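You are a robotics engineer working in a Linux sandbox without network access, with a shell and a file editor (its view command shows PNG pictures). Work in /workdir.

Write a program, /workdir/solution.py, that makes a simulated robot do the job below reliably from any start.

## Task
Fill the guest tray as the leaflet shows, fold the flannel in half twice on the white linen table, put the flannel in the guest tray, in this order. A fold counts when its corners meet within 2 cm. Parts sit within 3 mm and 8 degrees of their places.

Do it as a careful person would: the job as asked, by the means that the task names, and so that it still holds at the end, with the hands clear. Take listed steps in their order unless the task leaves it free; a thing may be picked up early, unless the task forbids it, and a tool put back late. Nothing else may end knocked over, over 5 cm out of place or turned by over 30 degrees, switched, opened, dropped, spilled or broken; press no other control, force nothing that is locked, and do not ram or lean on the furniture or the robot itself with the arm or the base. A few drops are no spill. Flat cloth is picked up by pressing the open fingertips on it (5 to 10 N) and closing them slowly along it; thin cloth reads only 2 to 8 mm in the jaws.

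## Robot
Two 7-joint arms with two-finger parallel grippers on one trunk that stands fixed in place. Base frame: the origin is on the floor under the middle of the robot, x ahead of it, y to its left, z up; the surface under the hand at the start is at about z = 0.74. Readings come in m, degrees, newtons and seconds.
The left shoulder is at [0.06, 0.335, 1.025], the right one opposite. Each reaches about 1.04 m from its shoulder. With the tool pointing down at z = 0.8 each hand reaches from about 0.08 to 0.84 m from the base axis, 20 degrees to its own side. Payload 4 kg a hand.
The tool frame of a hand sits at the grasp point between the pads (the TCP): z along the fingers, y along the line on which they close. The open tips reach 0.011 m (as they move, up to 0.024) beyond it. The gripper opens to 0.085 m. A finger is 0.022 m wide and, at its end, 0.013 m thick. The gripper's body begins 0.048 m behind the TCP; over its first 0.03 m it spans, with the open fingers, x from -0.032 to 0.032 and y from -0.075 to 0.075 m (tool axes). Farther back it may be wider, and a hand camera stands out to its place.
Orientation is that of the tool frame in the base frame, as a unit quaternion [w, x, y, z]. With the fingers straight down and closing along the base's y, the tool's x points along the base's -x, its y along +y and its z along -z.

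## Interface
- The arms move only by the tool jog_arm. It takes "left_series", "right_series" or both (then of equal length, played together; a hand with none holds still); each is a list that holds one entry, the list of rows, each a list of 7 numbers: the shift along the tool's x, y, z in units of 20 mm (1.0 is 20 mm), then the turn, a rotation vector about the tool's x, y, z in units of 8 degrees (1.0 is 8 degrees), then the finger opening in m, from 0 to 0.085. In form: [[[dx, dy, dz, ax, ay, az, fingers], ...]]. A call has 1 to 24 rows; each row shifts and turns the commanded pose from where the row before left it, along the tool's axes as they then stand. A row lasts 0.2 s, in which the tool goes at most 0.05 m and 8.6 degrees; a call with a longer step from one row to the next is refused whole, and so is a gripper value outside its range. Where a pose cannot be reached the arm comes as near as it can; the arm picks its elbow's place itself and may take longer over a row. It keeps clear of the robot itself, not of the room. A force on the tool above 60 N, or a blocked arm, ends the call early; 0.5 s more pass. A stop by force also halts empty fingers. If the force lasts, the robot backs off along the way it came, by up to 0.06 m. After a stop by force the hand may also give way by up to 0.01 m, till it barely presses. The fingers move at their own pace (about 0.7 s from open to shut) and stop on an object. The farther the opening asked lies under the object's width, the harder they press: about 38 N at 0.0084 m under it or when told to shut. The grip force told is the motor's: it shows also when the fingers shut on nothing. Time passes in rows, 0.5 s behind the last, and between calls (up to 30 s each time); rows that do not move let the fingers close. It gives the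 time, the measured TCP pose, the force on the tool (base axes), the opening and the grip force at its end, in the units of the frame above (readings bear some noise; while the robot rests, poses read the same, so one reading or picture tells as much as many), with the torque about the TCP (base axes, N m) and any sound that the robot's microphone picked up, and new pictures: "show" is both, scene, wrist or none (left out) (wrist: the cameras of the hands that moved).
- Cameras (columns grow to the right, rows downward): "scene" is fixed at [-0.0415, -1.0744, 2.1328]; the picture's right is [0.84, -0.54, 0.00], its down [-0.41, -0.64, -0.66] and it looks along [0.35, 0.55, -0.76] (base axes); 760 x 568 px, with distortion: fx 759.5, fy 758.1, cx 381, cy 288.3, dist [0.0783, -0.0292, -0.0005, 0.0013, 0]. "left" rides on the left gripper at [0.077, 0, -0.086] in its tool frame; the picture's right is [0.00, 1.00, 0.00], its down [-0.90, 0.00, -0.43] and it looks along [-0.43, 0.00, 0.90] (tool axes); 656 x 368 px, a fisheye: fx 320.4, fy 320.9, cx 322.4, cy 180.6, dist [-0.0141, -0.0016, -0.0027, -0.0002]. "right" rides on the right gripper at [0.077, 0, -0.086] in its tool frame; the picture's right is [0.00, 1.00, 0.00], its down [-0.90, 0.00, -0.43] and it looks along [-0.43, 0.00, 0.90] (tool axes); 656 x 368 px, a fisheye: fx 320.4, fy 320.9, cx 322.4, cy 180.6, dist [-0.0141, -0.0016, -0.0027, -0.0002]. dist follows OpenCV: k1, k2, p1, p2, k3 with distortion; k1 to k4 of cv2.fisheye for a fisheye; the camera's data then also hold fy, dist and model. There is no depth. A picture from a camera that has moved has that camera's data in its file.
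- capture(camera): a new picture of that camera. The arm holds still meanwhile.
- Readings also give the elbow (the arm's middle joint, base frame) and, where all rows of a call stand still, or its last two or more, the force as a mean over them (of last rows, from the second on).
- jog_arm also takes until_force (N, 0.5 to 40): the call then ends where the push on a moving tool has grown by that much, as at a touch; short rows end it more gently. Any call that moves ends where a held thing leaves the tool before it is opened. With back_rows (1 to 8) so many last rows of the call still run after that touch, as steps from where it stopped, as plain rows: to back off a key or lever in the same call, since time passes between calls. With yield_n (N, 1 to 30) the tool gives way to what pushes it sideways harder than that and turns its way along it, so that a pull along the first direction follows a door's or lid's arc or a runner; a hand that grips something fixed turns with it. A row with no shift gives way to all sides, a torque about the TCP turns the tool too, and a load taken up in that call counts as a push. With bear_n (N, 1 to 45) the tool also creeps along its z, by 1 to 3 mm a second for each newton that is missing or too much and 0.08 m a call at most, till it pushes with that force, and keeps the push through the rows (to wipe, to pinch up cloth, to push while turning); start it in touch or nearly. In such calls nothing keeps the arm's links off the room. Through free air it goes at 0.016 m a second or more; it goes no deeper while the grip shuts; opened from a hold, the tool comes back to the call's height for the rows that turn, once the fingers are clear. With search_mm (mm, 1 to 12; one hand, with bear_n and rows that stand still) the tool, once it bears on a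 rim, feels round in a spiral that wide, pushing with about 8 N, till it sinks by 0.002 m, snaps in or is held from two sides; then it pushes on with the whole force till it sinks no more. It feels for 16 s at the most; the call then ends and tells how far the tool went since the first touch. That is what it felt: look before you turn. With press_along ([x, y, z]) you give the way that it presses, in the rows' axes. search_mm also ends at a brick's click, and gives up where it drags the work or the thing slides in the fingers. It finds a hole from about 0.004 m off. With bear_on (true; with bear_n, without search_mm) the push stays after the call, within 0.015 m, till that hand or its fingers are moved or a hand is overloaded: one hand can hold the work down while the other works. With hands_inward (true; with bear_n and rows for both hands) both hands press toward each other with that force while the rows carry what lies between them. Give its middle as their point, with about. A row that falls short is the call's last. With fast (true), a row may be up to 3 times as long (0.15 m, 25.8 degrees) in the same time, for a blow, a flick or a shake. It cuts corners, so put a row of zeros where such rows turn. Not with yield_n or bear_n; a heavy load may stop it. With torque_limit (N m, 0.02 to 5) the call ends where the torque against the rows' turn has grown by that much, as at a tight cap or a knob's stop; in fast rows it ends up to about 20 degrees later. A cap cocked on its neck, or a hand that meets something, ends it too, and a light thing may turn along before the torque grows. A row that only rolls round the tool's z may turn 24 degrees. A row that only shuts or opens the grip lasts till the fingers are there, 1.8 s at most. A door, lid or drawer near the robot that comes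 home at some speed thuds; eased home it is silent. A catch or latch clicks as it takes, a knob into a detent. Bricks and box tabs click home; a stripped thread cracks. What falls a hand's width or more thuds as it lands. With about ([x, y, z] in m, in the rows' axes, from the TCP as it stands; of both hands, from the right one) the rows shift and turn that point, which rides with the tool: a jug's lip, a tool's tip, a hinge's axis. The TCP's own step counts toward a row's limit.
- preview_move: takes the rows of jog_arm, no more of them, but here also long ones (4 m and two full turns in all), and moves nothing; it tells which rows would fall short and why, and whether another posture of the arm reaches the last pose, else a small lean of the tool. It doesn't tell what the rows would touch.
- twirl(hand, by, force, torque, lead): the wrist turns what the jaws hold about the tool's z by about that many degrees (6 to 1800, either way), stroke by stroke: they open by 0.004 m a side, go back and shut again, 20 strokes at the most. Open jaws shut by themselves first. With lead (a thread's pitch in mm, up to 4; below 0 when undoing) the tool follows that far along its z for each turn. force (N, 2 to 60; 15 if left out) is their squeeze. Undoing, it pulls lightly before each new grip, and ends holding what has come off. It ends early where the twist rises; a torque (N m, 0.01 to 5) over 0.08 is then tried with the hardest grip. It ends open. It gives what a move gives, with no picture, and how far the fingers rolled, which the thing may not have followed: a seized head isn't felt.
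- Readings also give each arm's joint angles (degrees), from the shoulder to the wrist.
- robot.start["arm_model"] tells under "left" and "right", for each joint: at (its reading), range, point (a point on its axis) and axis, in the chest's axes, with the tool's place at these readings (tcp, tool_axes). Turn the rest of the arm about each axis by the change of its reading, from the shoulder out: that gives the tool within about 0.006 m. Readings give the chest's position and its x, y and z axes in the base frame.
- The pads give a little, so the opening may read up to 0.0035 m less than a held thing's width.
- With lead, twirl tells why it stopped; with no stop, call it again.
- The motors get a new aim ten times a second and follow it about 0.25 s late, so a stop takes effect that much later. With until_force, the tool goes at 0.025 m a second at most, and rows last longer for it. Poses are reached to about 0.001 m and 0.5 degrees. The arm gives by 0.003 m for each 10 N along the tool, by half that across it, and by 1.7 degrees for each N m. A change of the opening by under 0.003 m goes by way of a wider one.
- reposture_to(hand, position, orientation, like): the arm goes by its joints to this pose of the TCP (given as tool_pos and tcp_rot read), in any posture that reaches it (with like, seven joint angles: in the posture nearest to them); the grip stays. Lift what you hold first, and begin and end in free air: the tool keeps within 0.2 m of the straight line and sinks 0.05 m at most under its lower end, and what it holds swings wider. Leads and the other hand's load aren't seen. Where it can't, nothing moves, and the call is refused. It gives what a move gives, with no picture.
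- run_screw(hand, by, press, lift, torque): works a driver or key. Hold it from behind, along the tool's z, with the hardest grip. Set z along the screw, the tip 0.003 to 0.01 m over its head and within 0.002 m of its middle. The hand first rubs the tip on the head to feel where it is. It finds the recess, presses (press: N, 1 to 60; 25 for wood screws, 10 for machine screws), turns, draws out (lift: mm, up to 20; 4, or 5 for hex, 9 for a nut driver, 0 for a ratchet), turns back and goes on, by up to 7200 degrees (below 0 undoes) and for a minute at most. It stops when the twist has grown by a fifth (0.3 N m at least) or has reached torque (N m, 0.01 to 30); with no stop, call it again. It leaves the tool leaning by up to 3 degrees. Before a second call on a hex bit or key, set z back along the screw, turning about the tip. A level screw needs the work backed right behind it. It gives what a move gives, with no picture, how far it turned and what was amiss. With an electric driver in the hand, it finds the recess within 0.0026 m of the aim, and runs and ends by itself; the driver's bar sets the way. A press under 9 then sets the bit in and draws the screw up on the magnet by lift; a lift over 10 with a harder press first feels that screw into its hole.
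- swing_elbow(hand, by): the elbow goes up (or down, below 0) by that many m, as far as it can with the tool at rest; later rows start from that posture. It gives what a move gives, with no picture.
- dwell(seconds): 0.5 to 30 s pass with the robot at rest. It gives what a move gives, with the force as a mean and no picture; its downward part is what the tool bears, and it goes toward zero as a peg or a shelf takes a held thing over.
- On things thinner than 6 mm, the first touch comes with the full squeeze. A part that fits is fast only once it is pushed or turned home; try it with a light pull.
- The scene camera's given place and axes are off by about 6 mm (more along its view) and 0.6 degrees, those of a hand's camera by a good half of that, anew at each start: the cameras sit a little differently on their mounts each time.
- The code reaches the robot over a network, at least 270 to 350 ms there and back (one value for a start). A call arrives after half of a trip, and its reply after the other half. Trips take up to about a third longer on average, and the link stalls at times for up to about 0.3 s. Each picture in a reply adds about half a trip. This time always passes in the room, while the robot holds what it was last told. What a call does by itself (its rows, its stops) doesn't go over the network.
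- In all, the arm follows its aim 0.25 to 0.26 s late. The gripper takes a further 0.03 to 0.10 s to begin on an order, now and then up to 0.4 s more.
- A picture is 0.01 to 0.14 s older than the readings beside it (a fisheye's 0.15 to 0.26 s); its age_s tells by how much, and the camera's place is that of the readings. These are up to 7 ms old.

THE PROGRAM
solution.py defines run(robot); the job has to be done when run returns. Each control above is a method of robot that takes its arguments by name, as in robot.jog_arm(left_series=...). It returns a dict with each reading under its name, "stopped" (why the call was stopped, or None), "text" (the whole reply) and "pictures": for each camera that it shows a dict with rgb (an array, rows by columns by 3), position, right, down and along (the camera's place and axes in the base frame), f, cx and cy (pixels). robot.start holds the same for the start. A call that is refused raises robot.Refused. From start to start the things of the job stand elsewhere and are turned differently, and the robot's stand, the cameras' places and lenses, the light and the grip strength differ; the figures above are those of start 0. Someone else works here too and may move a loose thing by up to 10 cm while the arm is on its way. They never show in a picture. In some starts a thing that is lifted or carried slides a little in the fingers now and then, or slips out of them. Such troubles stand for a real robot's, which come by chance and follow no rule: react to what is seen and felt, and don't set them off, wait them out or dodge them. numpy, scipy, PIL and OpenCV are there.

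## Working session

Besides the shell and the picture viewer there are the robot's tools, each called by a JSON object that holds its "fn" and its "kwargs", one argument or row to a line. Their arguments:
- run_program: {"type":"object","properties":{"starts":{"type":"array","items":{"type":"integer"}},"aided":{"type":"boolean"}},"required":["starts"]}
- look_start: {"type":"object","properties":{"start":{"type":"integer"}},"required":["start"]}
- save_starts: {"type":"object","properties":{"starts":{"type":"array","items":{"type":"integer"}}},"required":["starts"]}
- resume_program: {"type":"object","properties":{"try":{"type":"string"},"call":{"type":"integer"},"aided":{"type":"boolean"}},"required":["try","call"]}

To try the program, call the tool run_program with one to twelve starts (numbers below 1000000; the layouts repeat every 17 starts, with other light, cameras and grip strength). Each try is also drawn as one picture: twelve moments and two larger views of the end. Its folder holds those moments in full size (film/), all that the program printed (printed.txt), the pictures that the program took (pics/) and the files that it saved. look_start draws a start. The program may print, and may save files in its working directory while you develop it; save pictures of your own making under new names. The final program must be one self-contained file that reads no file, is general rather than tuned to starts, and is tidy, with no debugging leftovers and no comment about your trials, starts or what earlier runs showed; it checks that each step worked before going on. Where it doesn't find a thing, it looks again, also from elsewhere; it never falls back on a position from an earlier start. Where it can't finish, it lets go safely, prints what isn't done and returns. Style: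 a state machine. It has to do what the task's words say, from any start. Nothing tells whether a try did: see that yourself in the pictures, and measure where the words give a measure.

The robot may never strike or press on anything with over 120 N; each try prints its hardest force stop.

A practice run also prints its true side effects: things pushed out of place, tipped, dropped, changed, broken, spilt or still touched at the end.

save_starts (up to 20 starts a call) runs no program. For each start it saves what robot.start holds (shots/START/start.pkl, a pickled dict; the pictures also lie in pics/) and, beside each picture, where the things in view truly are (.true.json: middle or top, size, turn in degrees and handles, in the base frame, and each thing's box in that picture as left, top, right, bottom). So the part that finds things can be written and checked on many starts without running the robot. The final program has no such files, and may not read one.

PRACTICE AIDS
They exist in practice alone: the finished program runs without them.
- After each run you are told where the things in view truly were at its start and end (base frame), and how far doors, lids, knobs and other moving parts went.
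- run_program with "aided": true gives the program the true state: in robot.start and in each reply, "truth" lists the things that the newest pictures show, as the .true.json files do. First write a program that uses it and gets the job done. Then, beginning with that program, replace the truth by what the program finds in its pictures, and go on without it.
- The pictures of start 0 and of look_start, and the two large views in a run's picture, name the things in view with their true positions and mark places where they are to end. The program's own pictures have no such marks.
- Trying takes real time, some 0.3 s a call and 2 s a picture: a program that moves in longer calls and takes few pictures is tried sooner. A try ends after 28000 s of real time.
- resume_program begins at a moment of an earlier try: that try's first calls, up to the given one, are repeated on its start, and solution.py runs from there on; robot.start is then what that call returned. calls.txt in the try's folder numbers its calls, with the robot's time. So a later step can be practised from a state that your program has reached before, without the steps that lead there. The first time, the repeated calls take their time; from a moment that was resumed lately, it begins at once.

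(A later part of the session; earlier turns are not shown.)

View /workdir/tmp/a.png

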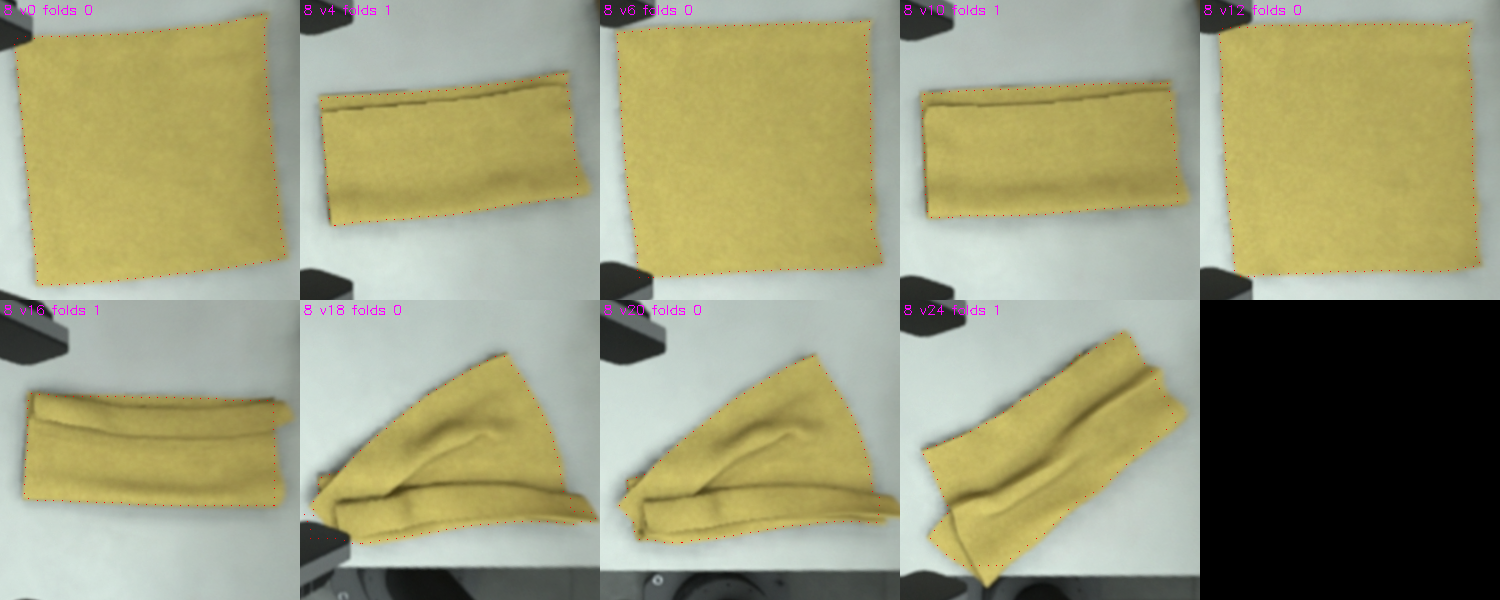

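```bash
cd /workdir && wc -l dev/p*.py dev/x_*.py && cat dev/p8_job.py
```

```text
  216 dev/p1_geometry.py
  227 dev/p2_plan.py
  137 dev/p3_view.py
  201 dev/p4_fit.py
   93 dev/p5_cloth.py
   99 dev/p6_scene.py
  125 dev/p7_motion.py
  406 dev/p8_job.py
    2 dev/x_cloth.py
   60 dev/x_log.py
   10 dev/x_resume.py
   25 dev/x_survey.py
   31 dev/x_try.py
 1632 total


# ---------------------------------------------------------------------------
# The job
# ---------------------------------------------------------------------------

State = Enum("State", "SURVEY CHOOSE PICK PLACE SEARCH ASSESS SPREAD FOLD_ONCE FOLD_AGAIN STOW INSPECT DONE")

# Where each hand looks first (place, facing, slant), and where else the right one can look for parts.
OVERVIEW = [{"right": ((0.62, -0.16), 90, 0), "left": ((0.62, 0.26), -90, 0)},
            {"right": ((0.62, -0.42), 90, -5), "left": ((0.56, 0.15), 0, 0)}]
LOOKOUTS = [((0.52, -0.42), 0, 0), ((0.5, -0.52), -80, 0), ((0.78, -0.35), 0, 15), ((0.58, -0.12), 10, 0)]
RIM_ROUNDING = 0.0035         # a part that rests on the rim of its seat has sunk by less than this
SQUEEZE = 0.009               # the fingers are told to close this much more than a part is wide


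class Job:
    def __init__(self, robot):
        self.arms, self.scene = Arms(robot), Scene()
        self.part = self.carry = self.hold = self.source = None
        self.quad, self.folds = None, 0
        self.setbacks = Counter()

    def run(self, state=State.SURVEY):
        while state is not State.DONE:
            try:
                state = getattr(self, state.name.lower())()
            except Setback as setback:
                state = self.recover(state, setback)

    def recover(self, state, setback):
        print(f"{state.name}: {setback}")
        self.setbacks[state] += 1
        if self.setbacks[state] > 3:
            return State.DONE
        if state is State.PLACE and self.holding():
            self.put_back()
        for hand in SIDE:
            if self.arms.tool(hand).p[2] < CRUISE - 0.02:
                self.arms.grip(hand, min(WIDE, self.arms.gap(hand) + 0.01))
                self.arms.follow({hand: [self.arms.tool(hand).raised(0.12)]})
        return State.SEARCH if state in (State.PICK, State.PLACE, State.CHOOSE, State.SEARCH) else State.DONE

    # Looking -----------------------------------------------------------------

    def look_from(self, goals):
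        self.arms.travel(goals, opening=WIDE, look=True)
        return [self.arms.view(hand) for hand in goals]

    def overlook(self, outlooks):
        return self.look_from({hand: gaze(on_table(xy), facing, 0.44, slant)
                               for hand, (xy, facing, slant) in outlooks.items()})

    def park(self, hand):
        if np.linalg.norm(self.arms.tool(hand).p - PARK[hand].p) > 0.02:
            self.arms.travel({hand: PARK[hand]})

    def tray_views(self, hand):
        """Close views of the tray from different sides and at different slants."""
        target = self.scene.tray((0.02, 0.0, 0.02))
        radial = azimuth(target - shoulder(hand))
        views = []
        for turn, slant in ((-70, -20), (0, 20), (70, -20)):
            options = {(t, s): gaze(target, radial + (turn + t) * SIDE[hand], 0.28, slant + s)
                       for t in (-20, 0, 20) for s in (0, 10, 20, 30)}
            best = min(options, key=lambda key: strain(hand, options[key]) + abs(key[0]) / 100 + key[1] / 30)
            views += self.look_from({hand: options[best]})
        return views

    def survey(self):
        arms, scene = self.arms, self.scene
        views = [view for outlooks in OVERVIEW for view in self.overlook(outlooks)]
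        scene.find_tray(views)
        views += self.overlook({"right": LOOKOUTS[0]})
        views += self.tray_views("left")
        self.park("left")
        views += self.tray_views("right")
        scene.edge = find_table_edge(views)
        for hand in SIDE:
            own = [view for view in views if view.camera is arms.cameras[hand]]
            match = fit(own, TRAY_EDGES, scene.tray, TURNING + [0, 0, 0.0005, 0, 0, 0], (20, 14, 8, 5, 3, 2, 2),
                        calibrate=True)
            if match.share < 0.7 or scene.edge is None:
                raise Setback("the pictures of the tray do not agree")
        scene.move_tray(match.pose)
        scene.find_flannel(views[:4])
        views = own
        for part in scene.parts.values():
            scene.find_part(views[:4], part)
        return State.CHOOSE if all(part.pose for part in scene.parts.values()) else State.SEARCH

    def search(self):
        """Looks over the table till every part is found again."""
        scene = self.scene
        self.park("left")
        views, loose = [], [part for part in scene.parts.values() if part.name not in scene.seated]
        for outlook in [outlooks["right"] for outlooks in OVERVIEW] + LOOKOUTS:
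            views += self.overlook({"right": outlook})
            for part in loose[:]:
                if not (part.pose and scene.check_part(views, part)) and len(views) > 1:
                    scene.find_part(views, part)
                    if part.pose:
                        loose.remove(part)
                elif part.pose and len(views) > 1:
                    loose.remove(part)
            if not loose:
                return State.CHOOSE
        raise Setback("not found: " + ", ".join(part.name for part in loose))

    # Filling the tray --------------------------------------------------------

    def best_carry(self, part, source, goals, clutter, hands):
        carries = [plan_carry(hand, part, source, goals, clutter) for hand in hands]
        return min(filter(None, carries), key=lambda carry: carry.price, default=None)

    def choose(self):
        """Plans the next part's way to its seat, by a stop in the empty compartment if need be."""
        scene = self.scene
        waiting = next(filter(None, ([p for p in step if p.name not in scene.seated] for step in scene.steps)), None)
        if not waiting:
            return State.ASSESS
        self.part = part = max(waiting, key=lambda p: (scene.over_tray(p.pose.p),
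                                                       np.linalg.norm(scene.tray(p.seat) - shoulder("right"))))
        clutter, seats = scene.clutter(part), scene.seats(part)
        in_tray = scene.over_tray(part.pose.p)
        self.carry = self.best_carry(part, part.pose, seats, clutter, SIDE if in_tray else ["right"])
        if not in_tray and (self.carry is None or self.carry.price > 3):
            stops = [scene.tray * Pose(COMPARTMENT, rot("z", yaw)) for yaw in ((90, -90) if part.oblong else (0,))]
            first = plan_carry("right", part, part.pose, stops, clutter)
            second = first and self.best_carry(part, first.seat, seats, clutter, SIDE)
            if second and (self.carry is None or max(first.price, second.price) + 1 < self.carry.price):
                self.carry = first
        if self.carry is None:
            raise Setback("no way to take it")
        return State.PICK

    def pick(self):
        arms, scene, part, carry = self.arms, self.scene, self.part, self.carry
        hand, width, planned = carry.hand, carry.grip.width, part.pose
        self.park(OTHER[hand])
        views = self.look_from({hand: aloft(carry.pick, planned)})
        if not scene.check_part(views, part):
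            raise Setback(f"the {part.name} is not where it was")
        if np.linalg.norm(part.pose.p - planned.p) > 0.006 or part.pose.angle_to(planned) > 5:
            return State.CHOOSE
        self.hold, self.source = carry.pick.inverse() * planned, part.pose
        tool = part.pose * self.hold.inverse()
        arms.move({hand: [(aloft(tool, part.pose), min(WIDE, width + PICK_PLAY))]})
        if arms.touch(hand, tool):
            raise Setback(f"the fingers met something on the way to the {part.name}")
        arms.move({hand: [tool]})
        arms.grip(hand, max(0.0, width - SQUEEZE))
        if not self.holding():
            raise Setback(f"the fingers did not close on the {part.name}")
        arms.move({hand: [aloft(tool, part.pose)]})
        return State.PLACE

    def holding(self):
        width = self.carry.grip.width
        return max(0.001, width - 0.005) < self.arms.gap(self.carry.hand) < width + 0.004

    def place(self):
        arms, scene, part, carry = self.arms, self.scene, self.part, self.carry
        hand, seat = carry.hand, scene.tray.inverse() * carry.seat
        final = np.linalg.norm(seat.p - part.seat) < 0.01
        part.pose = None
        arms.travel({hand: aloft(carry.place, carry.seat)}, look=True)
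        if not self.holding():
            raise Setback(f"the {part.name} has left the fingers")
        view = arms.view(hand)
        scene.check_tray([view], [(view.tool * self.hold)(cloud) for cloud in part.bodies])
        seat = scene.tray * seat
        if final and not part.drop:
            self.insert(seat)
        else:
            self.set_down(seat, part.drop * final)
        self.release(seat)
        view = arms.view(hand)
        scene.check_tray([view])
        if not scene.check_part([view], part):
            raise Setback(f"the {part.name} is not where it was put")
        if final:
            scene.seated.add(part.name)
        return State.CHOOSE

    def set_down(self, pose, drop=0.0):
        """Lowers the held part till it stands at `pose`, or hangs `drop` over it."""
        hand, tool = self.carry.hand, pose * self.hold.inverse()
        if self.arms.touch(hand, tool.raised(0.012)):
            raise Setback(f"something is in the way of the {self.part.name}")
        self.arms.touch(hand, tool.raised(drop or -0.003), step=0.003)

    def insert(self, seat):
        """Sets the held part into its seat; where it lands on the rim, the torque tells which way to shift."""
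        arms, hand, depth, tool = self.arms, self.carry.hand, self.part.depth, seat * self.hold.inverse()
        if arms.touch(hand, tool.raised(depth + 0.008)):
            raise Setback(f"something is in the way of the {self.part.name}")
        for _ in range(6):
            arms.move({hand: [tool.raised(depth + 0.007)]}, still=1)
            idle = arms.wrench(hand)
            arms.bear(hand, 7, depth + 0.007)
            now = arms.tool(hand)
            if now.p[2] - tool.p[2] < depth - RIM_ROUNDING:
                return
            force, torque = arms.wrench(hand) - idle
            torque -= np.cross((now * self.hold).p - now.p, force)
            arms.move({hand: [now.raised(0.008)]})
            tool = tool.shifted(0.0015 * unit(np.cross(torque, UP)))
        raise Setback(f"the {self.part.name} does not go in")

    def release(self, pose):
        """Lets go of the part, which stands at `pose`, and looks down at it."""
        arms, hand = self.arms, self.carry.hand
        tool = arms.tool(hand)
        arms.move({hand: [tool.raised(0.002), (tool.raised(0.002), self.carry.grip.width + PLACE_PLAY)]}, still=2)
        self.part.pose = pose
        arms.move({hand: [tool.raised(0.04), aloft(tool, pose)]}, step=0.02)
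        arms.grip(hand, WIDE, look=True)

    def put_back(self):
        """Returns the held part to where it was taken from."""
        self.arms.travel({self.carry.hand: aloft(self.source * self.hold.inverse(), self.source)})
        self.set_down(self.source)
        self.release(self.source)

    # Folding the flannel -----------------------------------------------------

    def see_flannel(self):
        """Looks at the flannel from both sides, and again if it lay off the middle of the pictures."""
        scene = self.scene
        for _ in range(3):
            target, goals = on_table(scene.flannel.mean(0)), {}
            for hand, side in SIDE.items():
                options = {(turn, slant): gaze(target - 0.03 * heading((turn - 90) * side), (turn - 90) * side, 0.4, slant)
                           for turn in (0, 15, 30, 45) for slant in (20, 30, 40)}
                goals[hand] = options[min(options, key=lambda key: strain(hand, options[key]) + sum(key) / 40)]
            views = self.look_from(goals)
            if not scene.find_flannel(views, LAYER * 2 ** self.folds):
                raise Setback("the flannel is not where it was")
            if np.linalg.norm(scene.flannel.mean(0) - target[:2]) < 0.05:
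                break
        return views

    def assess(self):
        self.see_flannel()
        self.quad = quad = Quad(self.scene.flannel)
        print("quad", self.folds, quad.centre.round(3), quad.sides.round(3), "yaw %.1f blunt %.3f ragged %.3f" % (quad.yaw, quad.bluntness, quad.raggedness))
        if self.folds == 0:
            flat = np.all(np.abs(quad.sides - FLANNEL) < 0.01) and quad.raggedness < 0.008
            return State.FOLD_ONCE if flat else State.SPREAD
        return State.FOLD_AGAIN if self.folds == 1 else State.STOW

    def pinch(self, hand, tool, opening, force, drift=np.zeros(3)):
        """Presses the open fingertips on the flannel and closes them slowly, while the hand drifts."""
        arms = self.arms
        arms.touch(hand, tool.raised(-0.015), 2.5)
        tool, steps = arms.tool(hand), np.linspace(0, 1, int(opening / 0.004) + 1)
        arms.move({hand: [(tool, opening)] + [(tool.shifted(step * drift), opening * (1 - step)) for step in steps]},
                  still=3, bear_n=force, press_along=(-tool.R[2]).tolist())
        if arms.gap(hand) < 0.0012:
            raise Setback("the fingers did not catch the flannel")

    def pinch_hem(self, corners):
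        """Takes a hem by its corners, one in each hand."""
        arms, clutter = self.arms, self.scene.clutter()
        across = unit(corners["left"] - corners["right"])
        inward = -leftward(across)
        tools = {hand: hem_tool(hand, hem_spot(self.scene.flannel, corner, -SIDE[hand] * across, inward), 0.0,
                                azimuth(inward), clutter, [0])[0] for hand, corner in corners.items()}
        arms.travel({hand: tool.raised(0.06) for hand, tool in tools.items()}, opening=2 * BITE)
        arms.move({hand: [tool.raised(0.02)] for hand, tool in tools.items()})
        for hand, tool in tools.items():
            self.pinch(hand, tool, 2 * BITE, 7, BITE * np.r_[inward, 0])

    def carry_hem(self, way, inward=0.0, **options):
        """Moves the held hem along waypoints: its middle, height, width and perhaps the opening."""
        clutter, across = self.scene.clutter(), heading(inward + 90)[:2]
        self.arms.move({hand: [(hem_tool(hand, middle + side * width / 2 * across, height, inward, clutter)[0],
                                *(opening or [0.0])) for middle, height, width, *opening in way]
                        for hand, side in SIDE.items()}, **options)

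    def drop_hem(self, middle, height, width, inward=0.0):
        """Opens the fingers while they go on, so that the hem rolls out flat."""
        ahead = heading(inward)[:2]
        self.carry_hem([(middle + on * ahead, height + up, width, opening) for on, up, opening in
                        ((0.005, 0, 0.012), (0.01, 0, 0.022), (0.015, 0, 0.032), (0.02, 0, 0.042), (0.025, 0, 0.052),
                         (0.03, 0.01, 0.052), (0.03, 0.05, 0.052))], inward, step=0.01)

    def held_hem(self):
        """The middle and the width of the held hem."""
        right, left = (self.arms.tool(hand)((0, 0, tip_reach(0.0)))[:2] for hand in ("right", "left"))
        return (right + left) / 2, np.linalg.norm(left - right)

    def work_site(self):
        """The y at which to spread the flannel: beside the tray, where both hands get to most easily."""
        scene, clutter = self.scene, self.scene.clutter()
        tray = scene.tray(TRAY_BODY)
        beside = tray[tray[:, 0] < scene.edge + 0.38, 1]

        def price(y):
            return sum(hem_tool(hand, (scene.edge + x, y + side * (FLANNEL / 2 - HEM_INSET)), 0.015, 0, clutter)[1]
                       for hand, side in SIDE.items() for x in (0.05, 0.2, 0.34))

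        return min((limit + side * (FLANNEL / 2 + gap) for limit, side in ((beside.max(), 1), (beside.min(), -1))
                    for gap in (0.05, 0.07, 0.09)), key=price)

    def spread(self):
        """Lifts the flannel by a hem, hangs it in front of the table and draws it over the edge."""
        arms, edge, site = self.arms, self.scene.edge, self.work_site()
        self.folds = 0
        corners = nearest_hem(self.scene.flannel)
        self.pinch_hem(corners)
        middle, width = self.held_hem()
        inward = azimuth(leftward(corners["right"] - corners["left"]))
        self.carry_hem([(middle, 0.03, width), (middle - [0.02, 0], 0.1, width)], inward, step=0.02)
        high, low = np.array([edge + 0.03, middle[1]]), np.array([edge - 0.035, site])
        self.carry_hem([((middle + high) / 2, 0.22, width), (high, 0.36, width), (low + [0.03, 0], 0.36, width),
                        (low, 0.3, width)], step=0.03)
        wide = FLANNEL - 2 * HEM_INSET + 0.006
        arms.follow({hand: [arms.tool(hand).shifted((0, side * (wide - width) / 2, 0))] for hand, side in SIDE.items()},
                    step=0.003, until_force=2)
        width = self.held_hem()[1] - 0.006
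        self.carry_hem([(low + [x, 0], height, width) for x, height in
                        ((0, 0.065), (0.055, 0.034), (0.2, 0.024), (0.335, 0.016))], step=0.025)
        self.drop_hem(low + [0.335, 0], 0.016, width)
        self.scene.flannel = np.array([low + [0.2, 0]])
        return State.ASSESS

    def fold_once(self):
        """Lays the near hem onto the far one."""
        near_left, near_right, far_right, far_left = self.quad.corners
        self.pinch_hem({"left": near_left, "right": near_right})
        near, far = (near_left + near_right) / 2, (far_left + far_right) / 2
        width, inward = self.held_hem()[1], azimuth(leftward(far_right - far_left))
        self.carry_hem([(near + share * (far - near), height, width) for share, height in
                        ((0.094, 0.034), (0.26, 0.074), (0.49, 0.089), (0.75, 0.074), (0.9, 0.039))], inward, step=0.02)
        end = near + 0.945 * (far - near)
        self.carry_hem([(end, 0.016, width)], inward, step=0.01, look=True)
        [self.arms.view(hand) for hand in SIDE]
        self.drop_hem(end, 0.016, width, inward)
        self.folds = 1
        return State.ASSESS

    def pinch_alone(self, hand, tool, opening, drift=np.zeros(3)):
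        """Pinches up all layers with one hand, and lifts the flannel till it hangs free."""
        arms = self.arms
        self.park(OTHER[hand])
        arms.travel({hand: tool.raised(0.08)}, opening=opening)
        arms.move({hand: [tool.raised(0.03)]})
        self.pinch(hand, tool, opening, 9, drift)
        arms.move({hand: [tool.shifted(drift).raised(0.05), tool.shifted(drift).raised(0.175)]}, step=0.02)

    def draw_down(self, hand, brink, towards, facing, way):
        """Draws the hanging flannel over a brink towards an azimuth and lets go of it.

        The way gives the fingertips' distances from the brink, their heights and the openings.
        """
        arms, clutter, ahead = self.arms, self.scene.clutter(), heading(towards)[:2]
        (on, height, _), *way = way
        hanging = tips_at(brink + on * ahead, height, pointing(towards + facing))
        arms.move({hand: arms.way_to(hand, hanging, arms.tool(hand).p[2])}, step=0.025, still=3)
        arms.move({hand: [(trailing_tool(hand, brink + on * ahead, height, towards, facing, clutter)[0], opening)
                          for on, height, opening in way]}, step=0.015)

    def fold_again(self):
        """Lifts the strip by its middle, so that its halves hang together, and draws it over the table's edge."""
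        quad, brink = self.quad, np.array([self.scene.edge, self.quad.centre[1]])
        hand = "left" if quad.centre[1] > 0 else "right"
        self.pinch_alone(hand, tips_at(quad.centre, 0.0, pointing(quad.yaw)), 0.06)
        self.draw_down(hand, brink, 0, 90 * SIDE[hand],
                       ((-0.036, 0.052, 0), (0.024, 0.037, 0), (0.094, 0.027, 0), (0.19, 0.022, 0),
                        (0.192, 0.027, 0.03), (0.23, 0.032, 0.035), (0.23, 0.09, 0.035)))
        self.scene.flannel, self.folds = np.array([brink + [0.12, 0]]), 2
        return State.ASSESS

    def stow(self):
        """Lifts the folded flannel by its back and draws it over the tray's wall into the compartment."""
        scene, quad, clutter = self.scene, self.quad, self.scene.clutter()
        back, middle = quad.corners[2:].mean(0), scene.tray(COMPARTMENT)[:2]

        def price(hand, facing, towards):
            return (strain(hand, tips_at(back, 0.0, pointing(quad.yaw + facing)))
                    + sum(trailing_tool(hand, middle + on * heading(towards)[:2], height, towards, facing, clutter)[1]
                          for on, height in ((-0.1, 0.14), (0, 0.05), (0.1, 0.045))))

        hand, facing, towards = min(product(SIDE, (90, -90), (scene.tray.yaw + 90, scene.tray.yaw - 90)),
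                                    key=lambda option: price(*option))
        print("stow", hand, facing, towards, price(hand, facing, towards))
        self.pinch_alone(hand, tips_at(back - 0.005 * heading(quad.yaw)[:2], 0.0, pointing(quad.yaw + facing)), 0.06,
                         -0.03 * heading(quad.yaw))
        self.draw_down(hand, middle - 0.097 * heading(towards)[:2], towards, facing,
                       ((-0.02, 0.135, 0), (0.02, 0.12, 0), (0.055, 0.09, 0), (0.085, 0.055, 0), (0.12, 0.038, 0),
                        (0.15, 0.034, 0), (0.152, 0.04, 0.035), (0.185, 0.05, 0.04), (0.185, 0.12, 0.04)))
        self.hand = hand
        return State.INSPECT

    def inspect(self):
        target = self.scene.tray(COMPARTMENT)
        hand = self.hand
        for turn, slant in ((0, 0), (60, 30), (-60, 30)):
            self.look_from({hand: gaze(target, azimuth(target - shoulder(hand)) + turn, 0.25, slant)})
        return State.DONE


def run(robot):
    Job(robot).run()
```

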